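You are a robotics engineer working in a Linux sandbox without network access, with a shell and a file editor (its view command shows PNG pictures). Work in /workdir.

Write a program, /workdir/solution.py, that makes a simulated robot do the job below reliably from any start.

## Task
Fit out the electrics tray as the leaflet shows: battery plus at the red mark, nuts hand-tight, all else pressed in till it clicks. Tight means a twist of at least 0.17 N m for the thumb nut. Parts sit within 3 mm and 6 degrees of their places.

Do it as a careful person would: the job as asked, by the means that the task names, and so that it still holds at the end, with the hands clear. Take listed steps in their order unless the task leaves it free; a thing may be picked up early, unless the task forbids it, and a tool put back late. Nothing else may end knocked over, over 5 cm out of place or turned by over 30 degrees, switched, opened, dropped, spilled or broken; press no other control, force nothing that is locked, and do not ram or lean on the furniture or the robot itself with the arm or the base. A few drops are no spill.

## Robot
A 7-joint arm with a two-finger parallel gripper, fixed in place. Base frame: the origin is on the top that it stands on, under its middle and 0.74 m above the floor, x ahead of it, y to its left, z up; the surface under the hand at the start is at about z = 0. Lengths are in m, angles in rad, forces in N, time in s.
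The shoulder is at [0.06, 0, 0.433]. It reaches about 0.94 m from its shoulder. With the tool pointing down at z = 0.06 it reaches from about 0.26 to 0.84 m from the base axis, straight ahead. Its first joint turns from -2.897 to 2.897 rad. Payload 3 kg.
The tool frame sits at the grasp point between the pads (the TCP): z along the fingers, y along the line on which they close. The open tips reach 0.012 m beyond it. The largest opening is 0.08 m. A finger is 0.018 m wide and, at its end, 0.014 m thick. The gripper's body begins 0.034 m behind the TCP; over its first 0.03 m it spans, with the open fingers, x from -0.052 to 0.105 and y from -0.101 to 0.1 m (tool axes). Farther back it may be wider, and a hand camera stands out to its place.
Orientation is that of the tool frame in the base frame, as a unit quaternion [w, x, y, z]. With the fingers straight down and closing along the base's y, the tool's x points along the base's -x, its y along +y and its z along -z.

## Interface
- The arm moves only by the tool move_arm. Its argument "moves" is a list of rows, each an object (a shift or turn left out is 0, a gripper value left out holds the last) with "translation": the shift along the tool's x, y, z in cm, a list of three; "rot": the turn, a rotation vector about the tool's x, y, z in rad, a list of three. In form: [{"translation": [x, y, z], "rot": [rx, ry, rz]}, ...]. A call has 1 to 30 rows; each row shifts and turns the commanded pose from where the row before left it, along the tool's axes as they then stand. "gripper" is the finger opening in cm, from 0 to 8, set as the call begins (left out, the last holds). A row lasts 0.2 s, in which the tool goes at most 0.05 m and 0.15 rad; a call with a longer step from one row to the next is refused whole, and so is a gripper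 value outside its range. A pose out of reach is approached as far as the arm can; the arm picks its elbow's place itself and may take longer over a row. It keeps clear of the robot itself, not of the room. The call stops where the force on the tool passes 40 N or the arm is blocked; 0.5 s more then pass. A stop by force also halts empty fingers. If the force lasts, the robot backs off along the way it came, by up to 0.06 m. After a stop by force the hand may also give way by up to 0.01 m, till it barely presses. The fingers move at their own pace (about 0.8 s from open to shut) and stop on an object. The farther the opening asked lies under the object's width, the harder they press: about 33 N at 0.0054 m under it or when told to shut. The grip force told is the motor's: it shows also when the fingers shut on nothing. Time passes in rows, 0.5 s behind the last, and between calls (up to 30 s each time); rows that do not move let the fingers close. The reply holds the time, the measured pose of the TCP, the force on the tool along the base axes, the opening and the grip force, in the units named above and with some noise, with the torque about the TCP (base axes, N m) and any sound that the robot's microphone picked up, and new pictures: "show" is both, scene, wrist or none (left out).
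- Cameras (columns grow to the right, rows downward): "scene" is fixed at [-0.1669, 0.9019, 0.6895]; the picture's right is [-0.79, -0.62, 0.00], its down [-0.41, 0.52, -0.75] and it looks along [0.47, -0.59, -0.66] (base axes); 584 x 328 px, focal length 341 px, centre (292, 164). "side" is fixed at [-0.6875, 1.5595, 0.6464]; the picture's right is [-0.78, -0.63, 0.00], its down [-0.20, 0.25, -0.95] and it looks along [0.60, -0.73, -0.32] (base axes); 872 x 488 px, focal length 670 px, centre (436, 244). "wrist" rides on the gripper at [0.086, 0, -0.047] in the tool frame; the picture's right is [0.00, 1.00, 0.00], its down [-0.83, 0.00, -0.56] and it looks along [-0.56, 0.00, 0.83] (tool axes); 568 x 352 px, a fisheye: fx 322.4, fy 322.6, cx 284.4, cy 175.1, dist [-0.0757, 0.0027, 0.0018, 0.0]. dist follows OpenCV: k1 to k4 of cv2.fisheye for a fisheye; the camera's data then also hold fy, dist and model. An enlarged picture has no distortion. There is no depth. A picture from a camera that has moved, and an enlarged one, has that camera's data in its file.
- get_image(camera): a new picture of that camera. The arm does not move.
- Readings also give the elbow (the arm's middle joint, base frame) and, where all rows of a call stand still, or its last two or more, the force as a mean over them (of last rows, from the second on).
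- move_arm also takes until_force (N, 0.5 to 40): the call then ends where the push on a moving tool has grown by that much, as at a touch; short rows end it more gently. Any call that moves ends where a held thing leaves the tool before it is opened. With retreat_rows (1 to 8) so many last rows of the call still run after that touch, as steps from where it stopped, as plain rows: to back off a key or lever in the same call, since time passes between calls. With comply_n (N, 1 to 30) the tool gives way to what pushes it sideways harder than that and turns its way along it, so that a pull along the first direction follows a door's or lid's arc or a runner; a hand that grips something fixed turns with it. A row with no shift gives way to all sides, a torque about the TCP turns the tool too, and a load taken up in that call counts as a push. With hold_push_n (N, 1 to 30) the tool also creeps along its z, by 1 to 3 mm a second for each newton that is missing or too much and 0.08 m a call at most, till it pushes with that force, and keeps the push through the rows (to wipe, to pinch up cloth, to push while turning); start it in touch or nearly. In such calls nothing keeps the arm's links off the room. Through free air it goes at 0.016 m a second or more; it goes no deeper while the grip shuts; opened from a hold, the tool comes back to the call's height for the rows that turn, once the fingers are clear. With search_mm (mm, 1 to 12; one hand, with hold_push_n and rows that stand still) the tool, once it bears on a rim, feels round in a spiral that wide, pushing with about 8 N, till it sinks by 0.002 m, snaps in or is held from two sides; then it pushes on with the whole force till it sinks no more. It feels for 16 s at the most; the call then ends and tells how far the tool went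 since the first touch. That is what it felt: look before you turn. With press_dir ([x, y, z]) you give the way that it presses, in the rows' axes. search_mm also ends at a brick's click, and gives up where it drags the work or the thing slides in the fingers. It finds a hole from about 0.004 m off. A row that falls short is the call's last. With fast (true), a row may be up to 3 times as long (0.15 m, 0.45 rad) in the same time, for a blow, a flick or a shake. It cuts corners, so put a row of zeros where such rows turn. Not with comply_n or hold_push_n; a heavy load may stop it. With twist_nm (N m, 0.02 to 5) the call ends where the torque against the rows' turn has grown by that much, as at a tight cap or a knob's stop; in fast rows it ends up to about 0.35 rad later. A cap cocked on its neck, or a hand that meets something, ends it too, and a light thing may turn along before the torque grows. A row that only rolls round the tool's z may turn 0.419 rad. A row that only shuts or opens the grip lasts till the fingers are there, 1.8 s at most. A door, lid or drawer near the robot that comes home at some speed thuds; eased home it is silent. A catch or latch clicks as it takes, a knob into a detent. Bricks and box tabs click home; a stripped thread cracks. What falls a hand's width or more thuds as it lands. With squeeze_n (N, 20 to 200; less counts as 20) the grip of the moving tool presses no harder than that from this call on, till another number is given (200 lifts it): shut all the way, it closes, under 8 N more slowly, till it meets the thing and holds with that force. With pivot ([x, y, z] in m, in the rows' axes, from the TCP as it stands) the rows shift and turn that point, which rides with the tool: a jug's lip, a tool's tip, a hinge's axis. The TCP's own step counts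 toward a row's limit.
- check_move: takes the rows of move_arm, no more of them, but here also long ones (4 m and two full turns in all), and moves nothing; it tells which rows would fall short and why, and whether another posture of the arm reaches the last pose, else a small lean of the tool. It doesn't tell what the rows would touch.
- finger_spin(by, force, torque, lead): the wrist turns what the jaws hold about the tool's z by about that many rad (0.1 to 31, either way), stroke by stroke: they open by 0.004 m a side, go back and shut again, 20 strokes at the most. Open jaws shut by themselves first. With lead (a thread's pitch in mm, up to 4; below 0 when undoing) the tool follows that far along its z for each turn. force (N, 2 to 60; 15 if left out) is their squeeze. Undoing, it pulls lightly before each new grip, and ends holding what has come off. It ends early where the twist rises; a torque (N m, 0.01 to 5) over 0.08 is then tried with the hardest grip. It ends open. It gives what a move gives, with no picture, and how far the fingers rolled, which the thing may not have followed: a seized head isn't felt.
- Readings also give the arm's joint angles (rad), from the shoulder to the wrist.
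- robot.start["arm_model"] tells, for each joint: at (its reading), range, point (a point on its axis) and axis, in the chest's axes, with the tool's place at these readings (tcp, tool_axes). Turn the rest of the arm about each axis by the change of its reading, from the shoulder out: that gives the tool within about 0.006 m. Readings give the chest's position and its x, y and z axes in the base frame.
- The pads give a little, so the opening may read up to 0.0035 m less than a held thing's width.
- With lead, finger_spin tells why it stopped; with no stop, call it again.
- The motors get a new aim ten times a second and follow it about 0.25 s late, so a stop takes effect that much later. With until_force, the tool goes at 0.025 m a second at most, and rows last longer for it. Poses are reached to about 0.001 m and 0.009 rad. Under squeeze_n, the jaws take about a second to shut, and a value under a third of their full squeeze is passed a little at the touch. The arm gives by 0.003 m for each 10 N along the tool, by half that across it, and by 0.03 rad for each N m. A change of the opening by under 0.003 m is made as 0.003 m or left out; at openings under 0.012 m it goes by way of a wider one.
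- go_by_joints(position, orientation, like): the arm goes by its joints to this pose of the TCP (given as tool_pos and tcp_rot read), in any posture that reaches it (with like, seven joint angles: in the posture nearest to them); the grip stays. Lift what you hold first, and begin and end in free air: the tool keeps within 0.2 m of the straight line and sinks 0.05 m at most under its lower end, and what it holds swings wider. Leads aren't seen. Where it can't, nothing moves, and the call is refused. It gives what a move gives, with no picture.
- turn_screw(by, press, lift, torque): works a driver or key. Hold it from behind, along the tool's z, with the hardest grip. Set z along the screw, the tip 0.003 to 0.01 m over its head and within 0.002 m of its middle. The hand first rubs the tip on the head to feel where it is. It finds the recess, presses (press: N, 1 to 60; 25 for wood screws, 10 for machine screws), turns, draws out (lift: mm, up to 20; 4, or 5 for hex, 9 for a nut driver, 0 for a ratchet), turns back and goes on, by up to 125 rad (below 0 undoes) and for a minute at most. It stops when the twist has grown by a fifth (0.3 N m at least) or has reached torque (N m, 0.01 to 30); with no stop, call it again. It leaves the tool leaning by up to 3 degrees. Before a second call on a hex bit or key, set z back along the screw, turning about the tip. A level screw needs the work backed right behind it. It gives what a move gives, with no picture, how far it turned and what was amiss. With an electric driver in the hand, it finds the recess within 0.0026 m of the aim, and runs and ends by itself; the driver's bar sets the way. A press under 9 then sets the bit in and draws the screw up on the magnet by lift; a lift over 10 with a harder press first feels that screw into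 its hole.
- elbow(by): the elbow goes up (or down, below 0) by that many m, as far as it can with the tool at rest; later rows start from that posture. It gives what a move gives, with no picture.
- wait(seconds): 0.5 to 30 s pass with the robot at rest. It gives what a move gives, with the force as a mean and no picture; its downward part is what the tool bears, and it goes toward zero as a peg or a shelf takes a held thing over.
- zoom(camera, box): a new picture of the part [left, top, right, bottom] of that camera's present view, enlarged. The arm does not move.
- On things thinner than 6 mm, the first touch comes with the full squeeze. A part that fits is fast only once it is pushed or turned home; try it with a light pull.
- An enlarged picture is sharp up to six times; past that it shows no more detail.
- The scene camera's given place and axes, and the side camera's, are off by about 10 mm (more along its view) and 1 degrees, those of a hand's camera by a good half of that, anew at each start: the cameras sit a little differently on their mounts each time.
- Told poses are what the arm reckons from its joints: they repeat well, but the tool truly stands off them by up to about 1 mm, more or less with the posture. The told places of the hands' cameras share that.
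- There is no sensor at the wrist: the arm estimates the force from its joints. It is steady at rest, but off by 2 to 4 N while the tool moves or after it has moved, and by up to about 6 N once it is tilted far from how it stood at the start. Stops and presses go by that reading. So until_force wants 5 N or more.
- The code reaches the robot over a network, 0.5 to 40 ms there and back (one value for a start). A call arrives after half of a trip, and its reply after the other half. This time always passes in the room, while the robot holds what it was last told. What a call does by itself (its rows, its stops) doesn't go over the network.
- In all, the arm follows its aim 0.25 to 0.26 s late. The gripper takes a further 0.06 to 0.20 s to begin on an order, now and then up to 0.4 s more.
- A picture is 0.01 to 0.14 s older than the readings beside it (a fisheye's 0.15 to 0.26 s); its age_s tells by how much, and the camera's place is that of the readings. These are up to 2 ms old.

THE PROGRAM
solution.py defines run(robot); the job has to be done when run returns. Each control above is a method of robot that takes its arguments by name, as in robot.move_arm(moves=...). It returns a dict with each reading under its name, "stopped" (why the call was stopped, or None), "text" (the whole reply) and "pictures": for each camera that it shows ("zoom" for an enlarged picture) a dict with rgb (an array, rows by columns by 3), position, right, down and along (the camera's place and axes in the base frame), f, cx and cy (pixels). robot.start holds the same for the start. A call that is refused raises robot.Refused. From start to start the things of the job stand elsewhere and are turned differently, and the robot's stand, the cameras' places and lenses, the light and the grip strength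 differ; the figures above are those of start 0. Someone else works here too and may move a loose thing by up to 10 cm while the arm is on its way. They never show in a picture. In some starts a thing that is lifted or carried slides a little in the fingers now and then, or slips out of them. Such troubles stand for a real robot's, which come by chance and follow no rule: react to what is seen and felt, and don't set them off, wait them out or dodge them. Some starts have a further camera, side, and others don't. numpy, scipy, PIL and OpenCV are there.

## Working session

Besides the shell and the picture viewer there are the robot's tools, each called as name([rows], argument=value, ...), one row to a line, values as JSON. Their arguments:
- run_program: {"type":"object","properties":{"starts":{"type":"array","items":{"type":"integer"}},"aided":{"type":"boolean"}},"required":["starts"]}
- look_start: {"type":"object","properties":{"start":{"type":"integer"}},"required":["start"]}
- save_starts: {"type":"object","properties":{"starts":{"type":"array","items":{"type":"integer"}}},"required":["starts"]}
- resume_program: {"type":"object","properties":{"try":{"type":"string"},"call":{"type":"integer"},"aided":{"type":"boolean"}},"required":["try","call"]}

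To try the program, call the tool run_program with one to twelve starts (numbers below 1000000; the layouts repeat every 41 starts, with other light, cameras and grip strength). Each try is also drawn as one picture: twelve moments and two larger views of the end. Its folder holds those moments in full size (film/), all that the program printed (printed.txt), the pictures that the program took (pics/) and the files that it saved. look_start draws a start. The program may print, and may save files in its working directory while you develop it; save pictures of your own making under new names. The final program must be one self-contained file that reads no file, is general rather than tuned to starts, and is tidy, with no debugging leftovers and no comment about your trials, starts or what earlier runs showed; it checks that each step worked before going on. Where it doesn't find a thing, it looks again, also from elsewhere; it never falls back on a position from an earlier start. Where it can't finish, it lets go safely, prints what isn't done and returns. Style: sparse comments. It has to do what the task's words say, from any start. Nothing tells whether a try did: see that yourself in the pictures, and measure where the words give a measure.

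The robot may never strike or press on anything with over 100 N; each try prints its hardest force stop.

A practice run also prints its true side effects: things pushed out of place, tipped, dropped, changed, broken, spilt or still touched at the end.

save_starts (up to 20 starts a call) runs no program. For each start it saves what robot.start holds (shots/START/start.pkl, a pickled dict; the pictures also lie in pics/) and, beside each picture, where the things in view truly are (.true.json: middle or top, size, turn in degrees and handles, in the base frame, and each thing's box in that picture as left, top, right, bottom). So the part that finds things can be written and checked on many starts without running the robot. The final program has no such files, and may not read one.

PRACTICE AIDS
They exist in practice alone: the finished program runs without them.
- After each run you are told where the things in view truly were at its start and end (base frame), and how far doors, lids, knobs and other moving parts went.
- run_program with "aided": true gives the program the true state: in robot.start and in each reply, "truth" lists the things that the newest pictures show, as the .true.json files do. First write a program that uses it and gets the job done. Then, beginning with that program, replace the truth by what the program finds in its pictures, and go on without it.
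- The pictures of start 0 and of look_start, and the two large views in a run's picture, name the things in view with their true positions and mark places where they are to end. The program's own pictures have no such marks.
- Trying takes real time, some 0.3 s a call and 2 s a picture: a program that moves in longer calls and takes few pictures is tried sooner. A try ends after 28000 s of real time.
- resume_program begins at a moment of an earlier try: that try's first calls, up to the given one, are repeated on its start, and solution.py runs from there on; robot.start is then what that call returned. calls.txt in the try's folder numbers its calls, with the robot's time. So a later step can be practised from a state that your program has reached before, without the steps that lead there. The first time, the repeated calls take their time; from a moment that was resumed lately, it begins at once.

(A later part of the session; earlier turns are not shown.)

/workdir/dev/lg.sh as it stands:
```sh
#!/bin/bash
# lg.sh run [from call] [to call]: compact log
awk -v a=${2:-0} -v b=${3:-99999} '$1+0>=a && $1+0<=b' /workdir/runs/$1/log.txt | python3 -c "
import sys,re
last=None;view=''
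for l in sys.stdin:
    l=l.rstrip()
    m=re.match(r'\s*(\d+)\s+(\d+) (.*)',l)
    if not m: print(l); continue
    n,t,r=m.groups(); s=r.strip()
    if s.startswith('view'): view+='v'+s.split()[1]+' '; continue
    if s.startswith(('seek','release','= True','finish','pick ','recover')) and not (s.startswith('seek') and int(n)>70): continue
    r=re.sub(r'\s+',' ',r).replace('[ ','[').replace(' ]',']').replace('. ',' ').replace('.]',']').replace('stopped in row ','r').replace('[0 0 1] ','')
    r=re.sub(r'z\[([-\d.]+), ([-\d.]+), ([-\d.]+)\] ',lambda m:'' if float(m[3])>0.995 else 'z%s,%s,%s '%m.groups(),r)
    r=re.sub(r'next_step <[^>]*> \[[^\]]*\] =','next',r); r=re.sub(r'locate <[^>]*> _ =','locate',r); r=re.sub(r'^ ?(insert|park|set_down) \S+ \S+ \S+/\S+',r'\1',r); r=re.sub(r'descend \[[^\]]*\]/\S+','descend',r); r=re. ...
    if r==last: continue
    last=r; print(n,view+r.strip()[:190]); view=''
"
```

```bash
cd /workdir; for s in 23 1; do echo "=== $s"; dev/lg.sh 038_start$s | grep -v -E "descend.* = -?[01]\.|sighted.* True|move \[.*UF'\]$|free_spot|^[0-9]+ (insert|park|set_down)" | cut -c1-200 | head -110; done
```

```text
=== 23
0 SEGMENT 0
60 ###### [30 A fuse -8]
60 next (2.9 30 A fuse P=[362.2 31.7 23.9]/y-38,t55 Slot-98^3 w19 )
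76 v13 in_hand 0.76 shift [-0.1 -0.6 -0.3] turn [0.4 -0.1 -0.3] w17.8 ERR[0.4 0.2 -0.3] tilt 11/12
81 inspect <30 A fuse [-98 -48 34.5]>
87 v14 v15 locate ([-96.5 -48.2 32.7] z0.28,0.01,0.96 0.86 free) ERR[1.5 -0.2 -1.3] tilt 16/26
87 next (1.5 30 A fuse P=[-97.7 -47.9 52.6]/y-180,t-15 Seat-8^0 w19 )
102 v17 in_hand 0.75 shift [-0.2 -0.5 -0.2] turn [0.6 -2.3 -0.1] w17.8 ERR[0.8 0.3 -0.2] tilt 2/10
106 drive = -1.42
111 ###### [20 A fuse -28]
111 next (9.0 20 A fuse P=[175.9 20.4 22.2]/y70,t0 floor w21 SKEW)
125 v20 in_hand 0.77 shift [3.6 0.7 0.3] turn [-1 -4.8 0.1] w18.0 ERR[0.5 2 -2.1] tilt 85/88
125 ending <20 A fuse None> 19.11 [20 A fuse -28] = (12.3 floor )
130 v21 in_hand 0.60 shift [-0.3 -1.3 -0.4] turn [-0.1 1.9 -0.3] w17.9 ERR[-0.8 -0.5 -1.4] tilt 92/92
137 next (3.1 20 A fuse P=[-85.5 -145.4 15.5]/y-134,t45 Slot-98^4 w19 )
152 v23 in_hand 0.72 shift [0.4 -0.3 0.8] turn [-0.1 -1.4 0] w17.8 ERR[1.2 0.2 0] tilt 4/6
157 inspect <20 A fuse [-98 -48 34.5]>
163 v24 v25 locate ([-96.8 -47.4 33] z0.33,-0.01,0.95 0.82 free) ERR[0.2 -0.4 -1] tilt 18/26
163 next (1.7 20 A fuse P=[-97.9 -47.5 52.7]/y-179,t-15 Seat-28^0 w19 )
178 v27 in_hand 0.71 shift [-0.5 -0.2 -0.7] turn [-0.4 -3.6 -0.1] w17.8 ERR[0.2 0.2 0] tilt 3/5
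185 drive = -0.68
190 ###### [10 A fuse -48]
190 next (6.3 10 A fuse P=[360 -7.6 22.1]/y18,t0 floor w19 )
207 v30 in_hand 0.91 shift [0.6 0.5 2.1] turn [-0.1 0.6 -0.1] w17.8 ERR[0.4 -0.1 0.1] tilt 89/90
214 next (3.1 10 A fuse P=[-63.3 -206.8 15.5]/y-112,t45 Slot-98^4 w19 )
229 v32 in_hand 0.88 shift [0.3 -0.6 0.5] turn [-0.2 -1.5 0] w17.8 ERR[1.5 0.4 -0.3] tilt 4/6
234 inspect <10 A fuse [-98 -48 34.5]>
240 v33 v34 locate ([-97.8 -47.5 34.3] z-0.2,-0.02,0.98 0.89 free) ERR[1.2 0.5 0.3] tilt 11/0
240 next (1.3 10 A fuse P=[-96.4 -47.7 51.5]/y-178,t10 Seat-48^0 w19 )
256 v36 in_hand 0.72 shift [-0 -0.2 -0.1] turn [-0.2 1.3 0.1] w17.8 ERR[3 -0 -0.4] tilt 1/11
262 drive = 9.97
266 v37 in_hand 0.83 shift [-3.1 -0 1.1] turn [-0 -12.1 -0.1] w17.8 ERR[-1.8 -0.1 -1] tilt 12/13
273 drive = -2.20
278 ###### [15 A fuse -68]
278 next (5.8 15 A fuse P=[356.2 86.8 22.2]/y-175,t-5 floor w19 )
298 v40 in_hand 0.77 shift [0.3 -1 0.4] turn [0.1 -0.1 -0.2] w17.8 ERR[0.3 -1 -1.1] tilt 89/90
304 next (2.9 15 A fuse P=[-77.5 -147.4 15.5]/y-67,t45 Slot180^2 w19 )
309 v41 sighted False ([-82.4 -135.9 2.5] z0.4,-0.91,-0.0 0.11 R) ERR[83.6 6.1 -0.5] tilt 90/90 moved 1.4
309 = False
309 inspect <15 A fuse [-81.9 -137 2.5]>
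315 v42 v43 locate ([-81.6 -137.3 2.6] z0.36,-0.93,-0.0 0.12 R) ERR[84.4 4.7 -0.4] tilt 90/90
315 hunt <15 A fuse None>
325 v44 v45 seek 15 A fuse ([-165.7 -141.5 2.7] z0.33,-0.94,-0.0 0.92 R) 0s
325 next (2.9 15 A fuse P=[-161.9 -152.2 15.7]/y-70,t45 Slot180^2 w19 )
341 v47 in_hand 0.82 shift [0.1 -0.1 0.2] turn [-0.1 -0.7 0.1] w17.8 ERR[1.4 0.4 -0.5] tilt 10/11
349 inspect <15 A fuse [180 -10 18.5]>
356 v48 v49 locate ([179.5 -10 17.6] z-0.23,-0.0,0.97 0.91 free) ERR[-0.5 -0 -0.4] tilt 13/16
356 next (1.3 15 A fuse P=[176.5 -10 35.1]/y-179,t15 Seat-68^0 w19 )
372 v51 in_hand 0.81 shift [0.1 -0.1 0.1] turn [-0.1 -2.1 -0.1] w17.9 ERR[-0.5 -0.4 -0.6] tilt 2/2
376 move [-68.5 -48.2 50] F [-1.8 -3.3 15.5] w17.8 ['heard: snap']
376 drive = -2.07
381 ###### [10 A fuse -88]
381 next (3.9 10 A fuse P=[306.9 182.2 15.3]/y-76,t-25 Slot-98^6 w19 )
396 go_b [-117.2 -47 156.1] F [-1.3 1.1 -0.2] w0.0 ['heard: thud', 'stopped: the held thing left the tool']
396 !park Trouble the arm was stopped on its way
396 hunt <10 A fuse None>
406 v54 v55 seek 10 A fuse ([-98.7 -46.5 33.7] z0.9,-0.02,0.43 0.79 free) 0s
406 inspect <10 A fuse [-98.7 -46.5 33.7]>
412 v56 v57 locate ([-98.2 -46.6 34.1] z0.5,-0.05,0.86 0.90 free) ERR[-0.2 0.4 0.1] tilt 30/26
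412 next (2.1 10 A fuse P=[-94 -47.7 53.5]/y-181,t-30 Seat-88^0 w19 )
423 !refused go_by_joints it found no way there; nothing moved
428 v59 in_hand 0.87 shift [-0.4 -0.4 -0.4] turn [0.3 0.9 -0.2] w17.9 ERR[0.6 -0.3 -0.2] tilt 0/6
432 drive = 3.95
436 v60 in_hand 0.81 shift [0.1 0.3 0.1] turn [0.2 1.7 -0.1] w17.9 ERR[-1.4 0 -1.5] tilt 1/18
443 drive = -1.08
448 ###### [5 A fuse -108]
448 next (1.2 5 A fuse P=[267.2 -10 35.9]/y-180,t0 Seat-108^0 w19 )
468 v63 in_hand 0.90 shift [-0 -0.5 0] turn [-0.2 0.5 0] w17.8 ERR[0.1 -0.5 0.3] tilt 0/1
473 move [-114.3 -48.2 51] F [-2 -3 15.6] w17.8 ['heard: snap']
473 drive = -0.90
478 review _
484 v65 v66 sighted 30 A fuse False None
484 inspect <30 A fuse [-7.5 -48 34.5]>
490 v67 v68 locate ([-8.1 -47.9 33.7] 0.91 R) ERR[-0.1 0.1 -0.3] tilt 0/0
490 sighted 5 A fuse False None
490 inspect <5 A fuse [-107.4 -47.9 34.5]>
496 v69 v70 locate ([-108.2 -47.9 33.8] 0.91 R) ERR[-0.2 0.1 -0.2] tilt 0/1
496 ###### [fuse cover -58]
496 next (11.9 fuse cover P=[255.1 -105.2 23.7]/y89,t20 push[0 32.5 0] ) (8s cpu)
496 inspect <fuse cover [255.1 -72.1 19.8]>
507 v71 v72 locate ([255.1 -72.1 20.4] 0.82 R)
507 next (11.7 fuse cover P=[255.1 -105.2 24.3]/y89,t20 push[0 32.5 0] ) (7s cpu)
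507 push (11.7 fuse cover P=[255.1 -105.2 24.3]/y89,t20 push[0 32.5 0] )
514 inspect <fuse cover [255.1 -66 20.4]>
527 v73 v74 locate ([255 -66.5 20] 0.79 R)
527 next (11.9 fuse cover P=[255.1 -99.6 23.8]/y-269,t20 push[-0.1 26.5 0] ) (6s cpu)
527 push (11.9 fuse cover P=[255.1 -99.6 23.8]/y-269,t20 push[-0.1 26.5 0] )
534 descend [-0 0.3 0.9] 10 = 2.11
537 inspect <fuse cover [254.9 -41.8 20]>
547 v75 v76 locate ([255.2 -42.2 20.6] 0.86 R)
547 next (5.1 fuse cover P=[255.2 -40.5 35.4]/y-179,t6 Seat-58^0 w36 SKEW)
560 move [256 -40.6 70.5] F [-0.9 1.8 -0.8] w23.8 ['r3: the held thing left the tool']
560 !pick Trouble the fuse cover slipped from the fingers
560 hunt <fuse cover None>
573 v78 v79 seek fuse cover ([254.2 -43.5 19.9] 0.79 R) 1s
573 next (6.2 fuse cover P=[231.2 -36.8 38.6]/y-11,t6 Seat-58^0 w62 SKEW)
588 v81 in_hand 0.72 shift [-0.8 -1 -0.8] turn [5.9 -0.5 0.5] w33.5
588 ending <fuse cover None> 37.30 [fuse cover -58] = (0.5 Seat-58^0 )
592 v82 in_hand 0.79 shift [-0.2 -0.3 -0.5] turn [0.1 -1 0.5] w33.4
598 drive = -2.15
603 review _
=== 1
0 SEGMENT 0
59 ###### [30 A fuse -8]
59 next (6.4 30 A fuse P=[328.4 17.6 21.9]/y-86,t0 floor w19 )
60 !refused go_by_joints it found no way there; nothing moved
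63 !pick Trouble the arm found no way: it found no way there; nothing moved
63 next (6.4 30 A fuse P=[328.4 17.6 21.9]/y-86,t0 floor w19 )
64 !refused go_by_joints it found no way there; nothing moved
66 !pick Trouble the arm found no way: it found no way there; nothing moved
66 next (6.4 30 A fuse P=[328.4 17.6 21.9]/y-86,t0 floor w19 )
67 !refused go_by_joints it found no way there; nothing moved
68 !pick Trouble the arm found no way: it found no way there; nothing moved
68 next (6.4 30 A fuse P=[328.4 17.6 21.9]/y-86,t0 floor w19 )
69 !refused go_by_joints it found no way there; nothing moved
70 !pick Trouble the arm found no way: it found no way there; nothing moved
70 next (6.4 30 A fuse P=[328.4 17.6 21.9]/y-86,t0 floor w19 )
71 !refused go_by_joints it found no way there; nothing moved
72 !pick Trouble the arm found no way: it found no way there; nothing moved
72 next (6.4 30 A fuse P=[328.4 17.6 21.9]/y-86,t0 floor w19 )
76 v12 sighted False ([328.5 16.7 11.7] z-0.06,1.0,-0.0 0.00 R) ERR[0.5 -0.3 -0.3] tilt 90/90 HIDDEN moved 0.0
76 = False
76 inspect <30 A fuse [328.5 16.7 11.7]>
82 v13 v14 locate ([328.2 16.8 11.3] z-0.06,1.0,0.0 0.94 R) ERR[0.2 -0.2 -0.7] tilt 89/90
82 next (6.4 30 A fuse P=[328.1 17.7 21.5]/y-86,t0 floor w19 )
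99 v16 in_hand 0.88 shift [-0.2 -0.2 -0.4] turn [-0.1 1.1 0.2] w17.9 ERR[-0.3 -1.1 -0.8] tilt 88/90
105 next (3.0 30 A fuse P=[-67.5 -202.8 15.5]/y-157,t45 Slot-98^4 w19 )
123 v18 in_hand 0.79 shift [-1.8 0.6 -1.1] turn [-0 -11.4 0] w17.9 ERR[0.8 -0.3 -0.7] tilt 5/6
128 inspect <30 A fuse [-98 -48 34.5]>
135 v19 v20 locate ([-97.5 -47.7 33.6] z0.46,-0.04,0.89 0.86 free) ERR[0.5 0.3 -0.4] tilt 27/26
135 next (2.0 30 A fuse P=[-95.9 -48.3 52.5]/y-1,t25 Seat-8^0 w19 )
154 v22 in_hand 0.86 shift [-0.6 -1.2 2.1] turn [0.3 0.9 0] w17.9 ERR[-2.1 0.2 -1.4] tilt 0/2
158 drive = 0.59
163 press <30 A fuse [-9.2 -48.1 34.5]> [30 A fuse -8]
173 ###### [20 A fuse -28]
173 next (1.9 20 A fuse P=[210.8 -9.8 34.5]/y-91,t0 Seat-28^0 w5 )
188 v26 in_hand 0.70 shift [0.3 0.4 0.5] turn [-0.1 -0.3 0.1] w3.9 ERR[0.3 0.8 0.9] tilt 0/1
192 drive = 10.36
196 v27 in_hand 0.73 shift [-0.2 0.4 -0.3] turn [0.2 -0.4 -0.1] w3.9 ERR[0 1.1 0] tilt 0/1
202 drive = 0.43
207 ###### [10 A fuse -48]
207 next (14.0 10 A fuse P=[223.4 19.2 25.2]/y-99,t6 floor w26 SKEW)
217 descend 4.67 = 8.37
218 !pick Trouble the fingers met something beside the 10 A fuse
218 inspect <10 A fuse [221.5 22 11.3]>
226 v30 v31 locate ([221.5 22 11.2] z0.91,0.42,-0.0 0.88 R) ERR[-0.5 -0 -0.8] tilt 90/90
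226 next_step <5 A fuse [195.5 7.7 11.2]> None 1 = (9.5 5 A fuse P=[196.4 13.8 25.9]/y-98,t30 floor w19 )
226 next (16.4 10 A fuse P=[223.3 19.2 25.1]/y-99,t6 floor w26 SKEW)
235 descend 4.67 = 7.87
236 !pick Trouble the fingers met something beside the 10 A fuse
236 next (12.5 10 A fuse P=[377.2 -14 14.3]/y-88,t-10 push[-0.5 14.5 0] ) (4s cpu)
236 inspect <10 A fuse [380.1 5.7 2.4]>
243 v33 v34 locate ([380.3 6 2.6] z-1.0,-0.02,0.0 0.95 R) ERR[0.3 0 -0.4] tilt 89/90
243 next (12.2 10 A fuse P=[380.2 8.7 16.2]/y23,t6 floor w23 SKEW) (4s cpu)
257 !pick Trouble the fingers missed the 10 A fuse
258 move [380.7 9.3 59.3] F [-1.9 1.2 2] w29.1 ["out of reach, approached as far as the arm can: row 3 (row 3: the arm would meet the robot's body; short by 0.007 m and 0.0 rad)"]
258 inspect <10 A fuse [221.5 22 11.2]>
265 v36 v37 locate ([221.5 22 11.2] z0.91,0.42,-0.0 0.92 R) ERR[-0.5 -0 -0.8] tilt 90/90
265 next_step <5 A fuse [195.5 7.8 11.2]> None 1 = (9.5 5 A fuse P=[196.4 13.8 25.9]/y-98,t30 floor w19 )
265 next_step <flasher [320 50.1 29.6]> None 1 = (4.0 flasher P=[321.7 49.1 43.9]/y-211,t22 floor w28 )
265 next (14.4 flasher P=[321.7 49.1 43.9]/y-211,t22 floor w28 ) (5s cpu)
280 v39 in_hand 0.87 shift [-0.3 -1.2 -0.6] turn [-0.1 -0.7 -0.1] w27.0
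287 next (12.4 10 A fuse P=[223.6 18.8 25.1]/y-87,t6 floor w24 SKEW)
302 !pick Trouble the fingers missed the 10 A fuse
302 inspect <10 A fuse [380.5 6 2.6]>
306 v41 !refused go_by_joints it found no way there; nothing moved
311 v42 locate ([384.8 6.1 1.6] z-0.91,-0.42,0.0 0.95 R) ERR[-0.2 0.1 -1.4] tilt 89/90
311 next (7.1 10 A fuse P=[384 5.7 15.2]/y24,t30 floor w19 )
328 v44 in_hand 0.73 shift [0.1 0.2 0.2] turn [0 -1 -0.1] w17.9 ERR[-1.6 -0.6 -1.1] tilt 91/90
334 next (3.1 10 A fuse P=[-40.2 -227.8 15.5]/y-89,t45 Slot-98^4 w19 )
351 v46 in_hand 0.75 shift [-0.3 0.1 -0.4] turn [0 0.1 -0] w17.9 ERR[-0.8 0.2 -0.9] tilt 5/6
359 inspect <10 A fuse [-98 -48 34.5]>
366 v47 v48 locate ([-96.8 -48.1 32.8] z0.34,0.0,0.94 0.91 free) ERR[1.2 -0.1 -1.2] tilt 19/26
366 next (1.7 10 A fuse P=[-97.9 -48.1 52.8]/y-179,t-20 Seat-48^0 w19 )
380 v50 in_hand 0.71 shift [-0.4 -0.9 -0.6] turn [-0 1.1 -0.1] w17.9 ERR[1.8 0.3 -0.9] tilt 1/6
384 drive = -0.76
389 ###### [15 A fuse -68]
389 next (6.6 15 A fuse P=[253.3 125.1 23.4]/y43,t15 floor w19 )
392 go_b [199.4 316.1 272] F [-2.1 3.5 10] w26.5 ['stopped: the force on the tool passed its limit at 45 N (the readings are from after the stop)']
392 !pick Trouble the arm was stopped on its way
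392 next (6.6 15 A fuse P=[253.3 125.1 23.4]/y43,t15 floor w19 )
394 go_b [200 314.1 271] F [-3.2 1.1 10.1] w26.3 ['stopped: the force on the tool passed its limit at 44 N (the readings are from after the stop)']
394 !pick Trouble the arm was stopped on its way
394 next (6.6 15 A fuse P=[253.3 125.1 23.4]/y43,t15 floor w19 )
396 go_b [202 312.5 268.6] F [-2.3 1.6 3.3] w29.1 ['stopped: the force on the tool passed its limit at 41 N (the readings are from after the stop)']
396 !pick Trouble the arm was stopped on its way
396 next (6.6 15 A fuse P=[253.3 125.1 23.4]/y43,t15 floor w19 )
398 go_b [209.9 300.1 244] F [-1.1 1.3 -0.1] w25.0 ['stopped: the force on the tool passed its limit at 40 N (the readings are from after the stop)']
398 !pick Trouble the arm was stopped on its way
398 next (6.6 15 A fuse P=[253.3 125.1 23.4]/y43,t15 floor w19 )
415 v53 in_hand 0.90 shift [0.4 0.6 0.7] turn [0.2 0.8 -0.2] w17.9 ERR[-0.3 -0.4 -0.2] tilt 88/90
421 next (3.0 15 A fuse P=[-168.3 -199.9 15.5]/y-179,t45 Slot-98^4 w19 )
436 v55 in_hand 0.71 shift [-0.2 0.3 -0.3] turn [-0.1 -0.3 0.1] w17.9 ERR[-0.8 -0.3 -0.5] tilt 5/5
444 inspect <15 A fuse [-98 -48 34.5]>
450 v56 v57 locate ([-96.5 -48.2 32.7] z0.28,-0.01,0.96 0.90 free) ERR[1.5 -0.2 -1.3] tilt 16/26
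450 next (1.5 15 A fuse P=[-97.7 -48.3 52.4]/y-179,t-15 Seat-68^0 w19 )
467 v59 in_hand 0.79 shift [-2.4 -1.2 0.9] turn [0.5 -11.5 -0.5] w17.9 ERR[-1.3 0.2 -1.3] tilt 11/8
471 move [-76.5 -49.1 50.6] F [-1 -2.2 16.7] w17.9 ['heard: snap']
471 drive = -2.25
476 ###### [10 A fuse -88]
476 inspect <10 A fuse [221.5 21.9 11.2]>
484 v61 v62 locate ([218.6 26 11.2] z1.0,-0.08,-0.0 0.93 R) ERR[-0.4 0 -0.8] tilt 90/90
484 next (9.9 10 A fuse P=[218.1 20.2 25]/y85,t20 floor w19 )
495 !pick Trouble the 10 A fuse slipped from the fingers
495 hunt <10 A fuse None>
495 !refused go_by_joints it found no way there; nothing moved
507 v64 v65 seek 10 A fuse ([239.8 52.8 19] z-0.03,1.0,0.04 0.38 free) 4s
546 seek 10 A fuse ([-86.6 -71.6 27.2] z-0.04,-1.0,0.0 0.56 R) 26s
546 inspect <10 A fuse [-86.6 -71.6 27.2]>
547 !refused go_by_joints it found no way there; nothing moved
554 v72 v73 locate ([-88.9 -81.6 27.5] z-0.0,1.0,0.0 0.58 R) ERR[-40.9 -33.6 -6.5] tilt 89/1
557 v74 locate ([-86.2 -73.2 23.6] z-0.0,-1.0,-0.0 0.61 R) ERR[-38.2 -25.2 -10.4] tilt 90/1
```

```bash
cd /workdir; F='descend.* = -?[01]\.|sighted.* True|move \[.*UF.\]$|free_spot|^[0-9]+ (insert|park|set_down)|in_hand|inspect'; dev/lg.sh 038_start1 557 | grep -v -E "$F" | cut -c1-170 | head -30; for s in 9 6; do echo "=== $s"; dev/lg.sh 038_start$s | grep -v -E "$F" | cut -c1-170 | head -70; done
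```

```text
557 v74 locate ([-86.2 -73.2 23.6] z-0.0,-1.0,-0.0 0.61 R) ERR[-38.2 -25.2 -10.4] tilt 90/1
557 next (none) (3s cpu)
563 v75 v76 locate ([-89.3 -81.8 27.3] z-0.01,1.0,-0.0 0.50 R) ERR[-41.3 -33.8 -6.7] tilt 90/1
566 v77 locate ([-89 -81.8 27.6] z-0.0,1.0,-0.0 0.53 R) ERR[-41 -33.8 -6.4] tilt 90/1
566 next (4.0 10 A fuse P=[-89 -73.1 40.2]/y-89,t-20 Slot-98^5 w19 )
576 !pick Trouble the fingers missed the 10 A fuse
582 v79 v80 locate ([-83.6 -65 36.9] z-0.99,-0.08,0.07 0.73 free) ERR[1.4 -1 1.9] tilt 86/90
582 next (8.1 10 A fuse P=[-82.2 -76.5 44.2]/y-85,t40 floor w19 )
607 next (3.1 10 A fuse P=[-140.7 -227.7 15.5]/y-89,t45 Slot-98^4 w19 )
640 v85 v86 locate ([-97.2 -47.5 34] z0.25,-0.0,0.97 0.93 free) ERR[-0.2 -0.5 0] tilt 14/14
640 next (1.2 10 A fuse P=[-98.5 -47.5 51.5]/y-179,t-15 Seat-88^0 w19 )
662 drive = -0.27
=== 9
0 SEGMENT 0
59 ###### [30 A fuse -8]
65 v12 v13 locate ([258.3 130.2 10.9] z0.89,0.46,-0.0 0.90 R) ERR[0.3 0.2 -1.1] tilt 90/90
65 next_step <regulator [299.6 115.2 27.3]> None 1 = (3.8 regulator P=[299.6 115.2 38.1]/y-90,t-7 floor w42 )
65 next (12.5 regulator P=[299.6 115.2 38.1]/y-90,t-7 floor w42 )
88 next (10.7 30 A fuse P=[255.7 125.7 24]/y50,t20 floor w23 SKEW)
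104 ending <30 A fuse None> 20.41 [30 A fuse -8] = (12.4 floor )
115 next (3.0 30 A fuse P=[-107 -203 15.5]/y-157,t45 Slot-98^4 w19 )
119 v19 sighted False ([-96.2 -197.1 2.5] z-0.96,-0.29,-0.0 0.42 R) ERR[-2.2 -1.1 -0.5] tilt 90/90 moved 2.9
119 = False
125 v20 v21 locate ([-93.8 -196.3 2.3] z-0.96,-0.29,0.0 0.89 R) ERR[0.2 -0.3 -0.7] tilt 89/90
125 next (3.0 30 A fuse P=[-104.6 -199.5 15.3]/y-163,t45 Slot-98^4 w19 )
153 v24 v25 locate ([-96.6 -47.8 32.4] z0.34,0.01,0.94 0.90 free) ERR[1.4 0.2 -1.6] tilt 19/26
153 next (1.8 30 A fuse P=[-97.7 -47.6 52.7]/y-180,t-20 Seat-8^0 w19 )
177 drive = -0.87
182 ###### [20 A fuse -28]
182 next (6.5 20 A fuse P=[339 93.2 22.6]/y-238,t5 floor w19 )
204 next (3.0 20 A fuse P=[-85.5 -145.4 15.5]/y-134,t45 Slot-98^4 w19 )
233 v33 v34 locate ([-97.4 -48.1 34.1] z0.17,0.0,0.99 0.80 free) ERR[-0.4 -0.1 0.1] tilt 9/7
233 next (1.1 20 A fuse P=[-96.8 -48 51.1]/y0,t10 Seat-28^0 w19 )
256 drive = -1.26
261 ###### [10 A fuse -48]
261 next (8.1 10 A fuse P=[264.4 20.5 21.7]/y-75,t0 floor w19 )
283 next (3.1 10 A fuse P=[-39.8 -147.8 15.5]/y-89,t45 Slot-98^4 w19 )
312 v42 v43 locate ([-96.6 -48.9 32.6] z0.34,0.01,0.94 0.90 free) ERR[1.4 0.1 -1.4] tilt 19/26
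312 next (1.8 10 A fuse P=[-97.7 -48.6 52.8]/y-180,t-20 Seat-48^0 w19 )
331 drive = -1.00
336 ###### [15 A fuse -68]
336 next_step <relay [254.2 179.9 11.8]> None 1 = (8.8 relay P=[255.2 183.5 20.8]/y-105,t0 floor w38 )
336 next (13.5 relay P=[255.2 183.5 20.8]/y-105,t0 floor w38 )
359 next (6.8 15 A fuse P=[299.4 179.4 12.4]/y80,t0 floor w19 )
383 next (3.1 15 A fuse P=[-122.9 -266.8 15.5]/y-112,t45 Slot-98^4 w19 )
415 v53 v54 locate ([-96.6 -48.4 32.5] z0.32,0.01,0.95 0.86 free) ERR[1.4 -0.4 -1.5] tilt 18/26
415 next (1.8 15 A fuse P=[-97.7 -48.1 52.4]/y-180,t-15 Seat-68^0 w19 )
438 drive = -1.28
443 ###### [10 A fuse -88]
443 next (5.8 10 A fuse P=[339.8 120.6 22.4]/y-154,t-5 floor w19 )
468 next (3.0 10 A fuse P=[-188.7 -80 24.5]/y-179,t45 Slot-98^4 w19 )
495 v62 v63 locate ([-96.6 -47.7 32.5] z0.33,0.01,0.94 0.91 free) ERR[1.4 0.3 -1.5] tilt 19/26
495 next (1.8 10 A fuse P=[-97.7 -47.4 52.8]/y-180,t-20 Seat-88^0 w19 )
516 drive = -1.24
521 ###### [5 A fuse -108]
521 next (6.6 5 A fuse P=[362.5 35.6 21.8]/y-154,t0 floor w19 )
546 next (3.0 5 A fuse P=[-127.5 -257.4 15.5]/y-202,t45 Slot-98^4 w19 )
573 v71 v72 locate ([-97 -48 33.9] z0.2,0.01,0.98 0.91 free) ERR[0 -0 -0.1] tilt 11/12
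573 next (1.4 5 A fuse P=[-100.5 -47.9 51]/y0,t10 Seat-108^0 w19 )
590 drive = -0.81
595 review _
601 v76 v77 sighted 30 A fuse False None
607 v78 v79 locate ([-8 -48.1 33.9] 0.85 R) ERR[-0 -0.1 -0.1] tilt 0/1
607 sighted 5 A fuse False None
613 v80 v81 locate ([-108.4 -48 33.7] 0.93 R) ERR[-0.4 -0 -0.3] tilt 0/2
613 ###### [fuse cover -58]
613 next_step <relay [-94.5 -159.8 12]> None 1 = (4.5 relay P=[-104.1 -159.8 20.9]/y0,t-30 floor w30 )
613 next (27.8 relay P=[-104.1 -159.8 20.9]/y0,t-30 floor w30 ) (43s cpu)
637 next_step <flasher [320 49.9 30]> None 1 = (4.0 flasher P=[319.3 51.7 42.8]/y-67,t-7 floor w28 )
637 next (17.3 flasher P=[319.3 51.7 42.8]/y-67,t-7 floor w28 ) (28s cpu)
659 next (15.3 fuse cover P=[337.4 -66.1 35.2]/y-90,t-30 push[-44.5 0 0] ) (11s cpu)
670 v86 v87 locate ([255 -72.2 20.8] 0.84 R)
670 next (15.3 fuse cover P=[337.5 -66.5 35.2]/y-90,t-30 push[-44.5 0.1 0] ) (11s cpu)
670 push (15.3 fuse cover P=[337.5 -66.5 35.2]/y-90,t-30 push[-44.5 0.1 0] )
=== 6
0 SEGMENT 0
56 ###### [30 A fuse -8]
56 next (7.0 30 A fuse P=[362.4 -5.2 22.3]/y-18,t0 floor w19 ) (3s cpu)
76 next (3.5 30 A fuse P=[444 76.4 15.7]/y-44,t40 Slot-98^7 w19 )
106 v16 v17 locate ([-97.9 -66 34.4] z0.02,-1.0,0.0 0.81 R) ERR[0.1 0 -0.6] tilt 89/90
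106 next (16.2 30 A fuse P=[-99.5 -92 49.3]/y1,t-10 push[-0.9 46.5 0] ) (13s cpu)
106 push (16.2 30 A fuse P=[-99.5 -92 49.3]/y1,t-10 push[-0.9 46.5 0] )
120 v18 v19 locate ([-99.3 -23.2 34.3] z0.03,-1.0,0.0 0.84 R) ERR[-0.3 -0.2 -0.7] tilt 89/90
120 next (9.2 30 A fuse P=[-98.9 -34.4 52.2]/y-268,t-50 Slot-98^7 w5 ) (3s cpu)
131 descend 7.23 = 4.89
132 !pick Trouble the fingers met something beside the 30 A fuse
139 v21 v22 locate ([-99.4 -23.3 34.2] z-0.01,-1.0,-0.0 0.81 R) ERR[-0.4 -0.3 -0.8] tilt 90/90
139 next (none) (70s cpu)
145 v23 v24 locate ([-99.4 -23 34.2] z0.02,-1.0,-0.0 0.83 R) ERR[-0.4 -0 -0.8] tilt 90/90
145 next (9.7 30 A fuse P=[-99.2 -34.3 52.1]/y-88,t50 Slot-98^7 w5 ) (4s cpu)
176 v27 v28 locate ([-98.5 -49.5 33.8] z-0.42,-0.02,0.91 0.92 free) ERR[-0.5 0.5 -0.2] tilt 24/26
176 next (4.5 30 A fuse P=[-100 -49.9 52.6]/y0,t-25 Slot-78^1 w19 )
197 descend = 5.15
206 v31 v32 locate ([-78.2 -50.3 34] z0.53,-0.06,0.84 0.88 free) ERR[-0.2 0.7 0] tilt 32/26
206 next (5.5 30 A fuse P=[-71.4 -51.3 49.6]/y-181,t5 Slot-98^1 w19 )
236 v35 v36 locate ([-99.6 -47 32.4] z-0.32,0.01,0.95 0.88 free) ERR[-1.6 -0 -1.6] tilt 18/26
236 next (4.9 30 A fuse P=[-98.4 -47 50]/y0,t-15 Slot-78^1 w19 )
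246 !pick Trouble the fingers missed the 30 A fuse
252 v38 v39 locate ([-98.1 -46.5 34.4] z-0.42,-0.04,0.9 0.90 free) ERR[-0.1 0.5 0.4] tilt 25/26
252 next (4.4 30 A fuse P=[-99.6 -47.2 53.5]/y-178,t25 Slot-78^1 w19 )
278 v42 v43 locate ([-78.6 -47.9 33.8] 0.91 R) ERR[0.4 0.1 -0.2] tilt 0/0
278 next (1.4 30 A fuse P=[-78.6 -47.9 51.1]/y-89,t0 Seat-8^0 w5 )
298 drive = 9.90
307 drive = -0.70
312 ###### [20 A fuse -28]
320 v48 v49 locate ([210.8 -10.1 18.3] 0.76 R) ERR[-0.2 -0.1 0.3] tilt 0/0
320 next (4.1 20 A fuse P=[210.8 -10.1 35.6]/y0,t0 Slot-98^1 w19 ) (8s cpu)
334 !refused go_by_joints it found no way there; nothing moved
353 v52 v53 locate ([-98.2 -47.7 34.3] 0.73 R) ERR[-0.2 0.3 0.3] tilt 0/0
353 next (3.8 20 A fuse P=[-98.2 -47.7 51.6]/y1,t0 Slot-78^1 w19 ) (7s cpu)
373 descend = 2.26
382 v56 v57 locate ([-78.7 -47.3 34.9] z0.64,-0.08,0.77 0.72 free) ERR[-0.7 0.7 0.9] tilt 39/26
382 next (5.4 20 A fuse P=[-68.9 -48.7 50]/y-182,t3 Slot-98^1 w19 ) (6s cpu)
409 v60 v61 locate ([-97.6 -47.8 34.6] 0.71 R) ERR[0.4 0.2 0.6] tilt 0/0
409 next (3.8 20 A fuse P=[-97.6 -47.8 51.9]/y0,t0 Slot-78^1 w19 ) (7s cpu)
442 v64 v65 locate ([-78.8 -48 34] z-0.13,0.01,0.99 0.72 free) ERR[1.2 0 0] tilt 7/3
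442 next (4.2 20 A fuse P=[-83.4 -47.8 50.6]/y0,t-5 Slot-98^1 w19 ) (7s cpu)
467 v68 v69 locate ([-99.1 -48.2 40.5] z0.05,-0.05,-1.0 0.62 free) ERR[0.9 -0.2 6.5] tilt 175/6
470 v70 locate ([-99.2 -48.4 34.8] 0.61 R) ERR[0.8 -0.4 0.8] tilt 0/6
470 next (3.8 20 A fuse P=[-99.2 -48.4 52]/y1,t0 Slot-78^1 w19 ) (7s cpu)
499 v73 v74 locate ([-78.8 -48 34.2] z-0.12,0.02,0.99 0.72 free) ERR[0.2 -0 0.2] tilt 7/4
499 next (4.1 20 A fuse P=[-81.3 -47.6 50.9]/y-1,t-5 Slot-98^1 w19 ) (7s cpu)
524 v77 v78 locate ([-98.7 -48 34.1] z-0.16,0.02,0.99 0.72 free) ERR[0.3 -0 0.1] tilt 9/6
524 next (4.2 20 A fuse P=[-97.2 -47.6 51.5]/y-178,t10 Slot-78^1 w19 ) (6s cpu)
556 v81 v82 locate ([-78.7 -46.8 34.1] 0.74 R) ERR[0.3 0.2 0.1] tilt 0/0
556 next (3.9 20 A fuse P=[-78.7 -46.8 51.4]/y-181,t0 Slot-98^1 w19 ) (7s cpu)
581 v85 v86 locate ([-97.8 -47.4 34.3] 0.74 R) ERR[0.2 -0.4 0.3] tilt 0/0
581 next (3.8 20 A fuse P=[-97.8 -47.4 51.6]/y0,t0 Slot-78^1 w19 ) (6s cpu)
608 v89 v90 locate ([-78.4 -48.2 34.2] 0.75 free) ERR[0.6 -0.2 0.2] tilt 4/0
608 next (4.1 20 A fuse P=[-84.7 -48 51.9]/y-179,t0 Slot-98^1 w19 ) (7s cpu)
639 v93 v94 locate ([-96.7 -47.5 33.8] z0.17,-0.0,0.99 0.77 free) ERR[0.3 0.5 -0.2] tilt 9/12
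639 next (4.2 20 A fuse P=[-91.9 -47.5 51.5]/y-178,t0 Slot-78^1 w19 ) (6s cpu)
668 v97 v98 locate ([-77.3 -47.7 34.4] 0.77 R) ERR[-0.3 0.3 0.4] tilt 0/0
668 next (4.0 20 A fuse P=[-83 -47.8 51.7]/y-179,t0 Slot-98^1 w19 ) (6s cpu)
```

```bash
cd /workdir; ls dev runs | head -120
```

```text
dev:
BP.pkl
_all.py
ba.py
ba3.pkl
build.sh
cal_0.pkl
cal_1.pkl
cal_10.pkl
cal_11.pkl
cal_12.pkl
cal_13.pkl
cal_14.pkl
cal_15.pkl
cal_16.pkl
cal_17.pkl
cal_18.pkl
cal_19.pkl
cal_2.pkl
cal_20.pkl
cal_21.pkl
cal_22.pkl
cal_23.pkl
cal_24.pkl
cal_25.pkl
cal_26.pkl
cal_27.pkl
cal_28.pkl
cal_29.pkl
cal_3.pkl
cal_30.pkl
cal_31.pkl
cal_32.pkl
cal_33.pkl
cal_34.pkl
cal_35.pkl
cal_36.pkl
cal_37.pkl
cal_38.pkl
cal_39.pkl
cal_4.pkl
cal_40.pkl
cal_5.pkl
cal_6.pkl
cal_7.pkl
cal_8.pkl
cal_9.pkl
col.pkl
collect.py
d1.txt
d2.txt
det.py
det_0.pkl
det_1.pkl
det_10.pkl
det_11.pkl
det_12.pkl
det_13.pkl
det_14.pkl
det_15.pkl
det_16.pkl
det_17.pkl
det_18.pkl
det_19.pkl
det_2.pkl
det_20.pkl
det_21.pkl
det_22.pkl
det_23.pkl
det_24.pkl
det_25.pkl
det_26.pkl
det_27.pkl
det_28.pkl
det_29.pkl
det_3.pkl
det_30.pkl
det_31.pkl
det_32.pkl
det_33.pkl
det_34.pkl
det_35.pkl
det_36.pkl
det_37.pkl
det_38.pkl
det_39.pkl
det_4.pkl
det_40.pkl
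det_5.pkl
det_6.pkl
det_7.pkl
det_8.pkl
det_9.pkl
dims.py
exp0.py
exp_jobs.py
handgrid.py
kin0.py
lg.sh
lib0.py
meas.py
mk.sh
mock.py
off.py
pics3.pkl
resume.py
rot.py
s1.txt
s2.txt
seg.py
sheet.py
show.py
sim.py
spy.py
src_v1
st.py
stats.py
sv.py
t1.py
t10.py
```

```bash
cd /workdir; for r in runs/038_* runs/037_*; do echo $r $(grep -h "^robot" $r/printed.txt); done; ls runs/038_start1; head -5 runs/038_start1/calls.txt; sed -n '58,74p;388,400p' runs/038_start1/calls.txt | cut -c1-330
```

```text
runs/038_start1 robot 962 s, real 1732 s, cpu 171 s, calls 667
runs/038_start13 robot 670 s, real 1162 s, cpu 237 s, calls 382
runs/038_start17 robot 980 s, real 1711 s, cpu 360 s, calls 562
runs/038_start19 robot 420 s, real 929 s, cpu 174 s, calls 255
runs/038_start23 robot 852 s, real 1488 s, cpu 136 s, calls 610
runs/038_start26 robot 646 s, real 1096 s, cpu 84 s, calls 450
runs/038_start27 robot 743 s, real 1348 s, cpu 122 s, calls 558
runs/038_start28 robot 1011 s, real 1713 s, cpu 209 s, calls 661
runs/038_start6 robot 1129 s, real 1705 s, cpu 282 s, calls 690
runs/038_start9 robot 1003 s, real 1707 s, cpu 199 s, calls 678
runs/037_start13
runs/037_start15 robot 295 s, real 641 s, cpu 73 s, calls 202
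runs/037_start17 robot 223 s, real 420 s, cpu 46 s, calls 156
runs/037_start19 robot 163 s, real 386 s, cpu 62 s, calls 105
runs/037_start21 robot 1012 s, real 1618 s, cpu 60 s, calls 313
runs/037_start23
runs/037_start26 robot 192 s, real 383 s, cpu 47 s, calls 131
runs/037_start27 robot 169 s, real 397 s, cpu 79 s, calls 123
runs/037_start28
calls.txt
film
film.png
log.txt
pics
printed.txt
solution.py
spy.pkl
1 1.0 s move_arm
2 2.6 s go_by_joints
3 3.6 s wait
4 3.7 s zoom
5 6.4 s go_by_joints
58 57.9 s zoom
59 57.9 s zoom
60 89.2 s move_arm
61 91.6 s go_by_joints
62 93.1 s go_by_joints
63 94.2 s go_by_joints
64 95.6 s move_arm
65 96.5 s go_by_joints
66 97.3 s go_by_joints
67 98.7 s move_arm
68 99.6 s go_by_joints
69 101.0 s move_arm
70 102.0 s go_by_joints
71 103.3 s move_arm
72 104.2 s go_by_joints
73 105.6 s move_arm
74 107.4 s go_by_joints
388 560.6 s wait
389 560.6 s zoom
390 562.9 s move_arm
391 566.1 s go_by_joints
392 567.9 s go_by_joints
393 570.0 s move_arm
394 570.9 s go_by_joints
395 573.2 s move_arm
396 574.1 s go_by_joints
397 577.4 s move_arm
398 578.4 s go_by_joints
399 580.6 s move_arm
400 582.2 s go_by_joints
```

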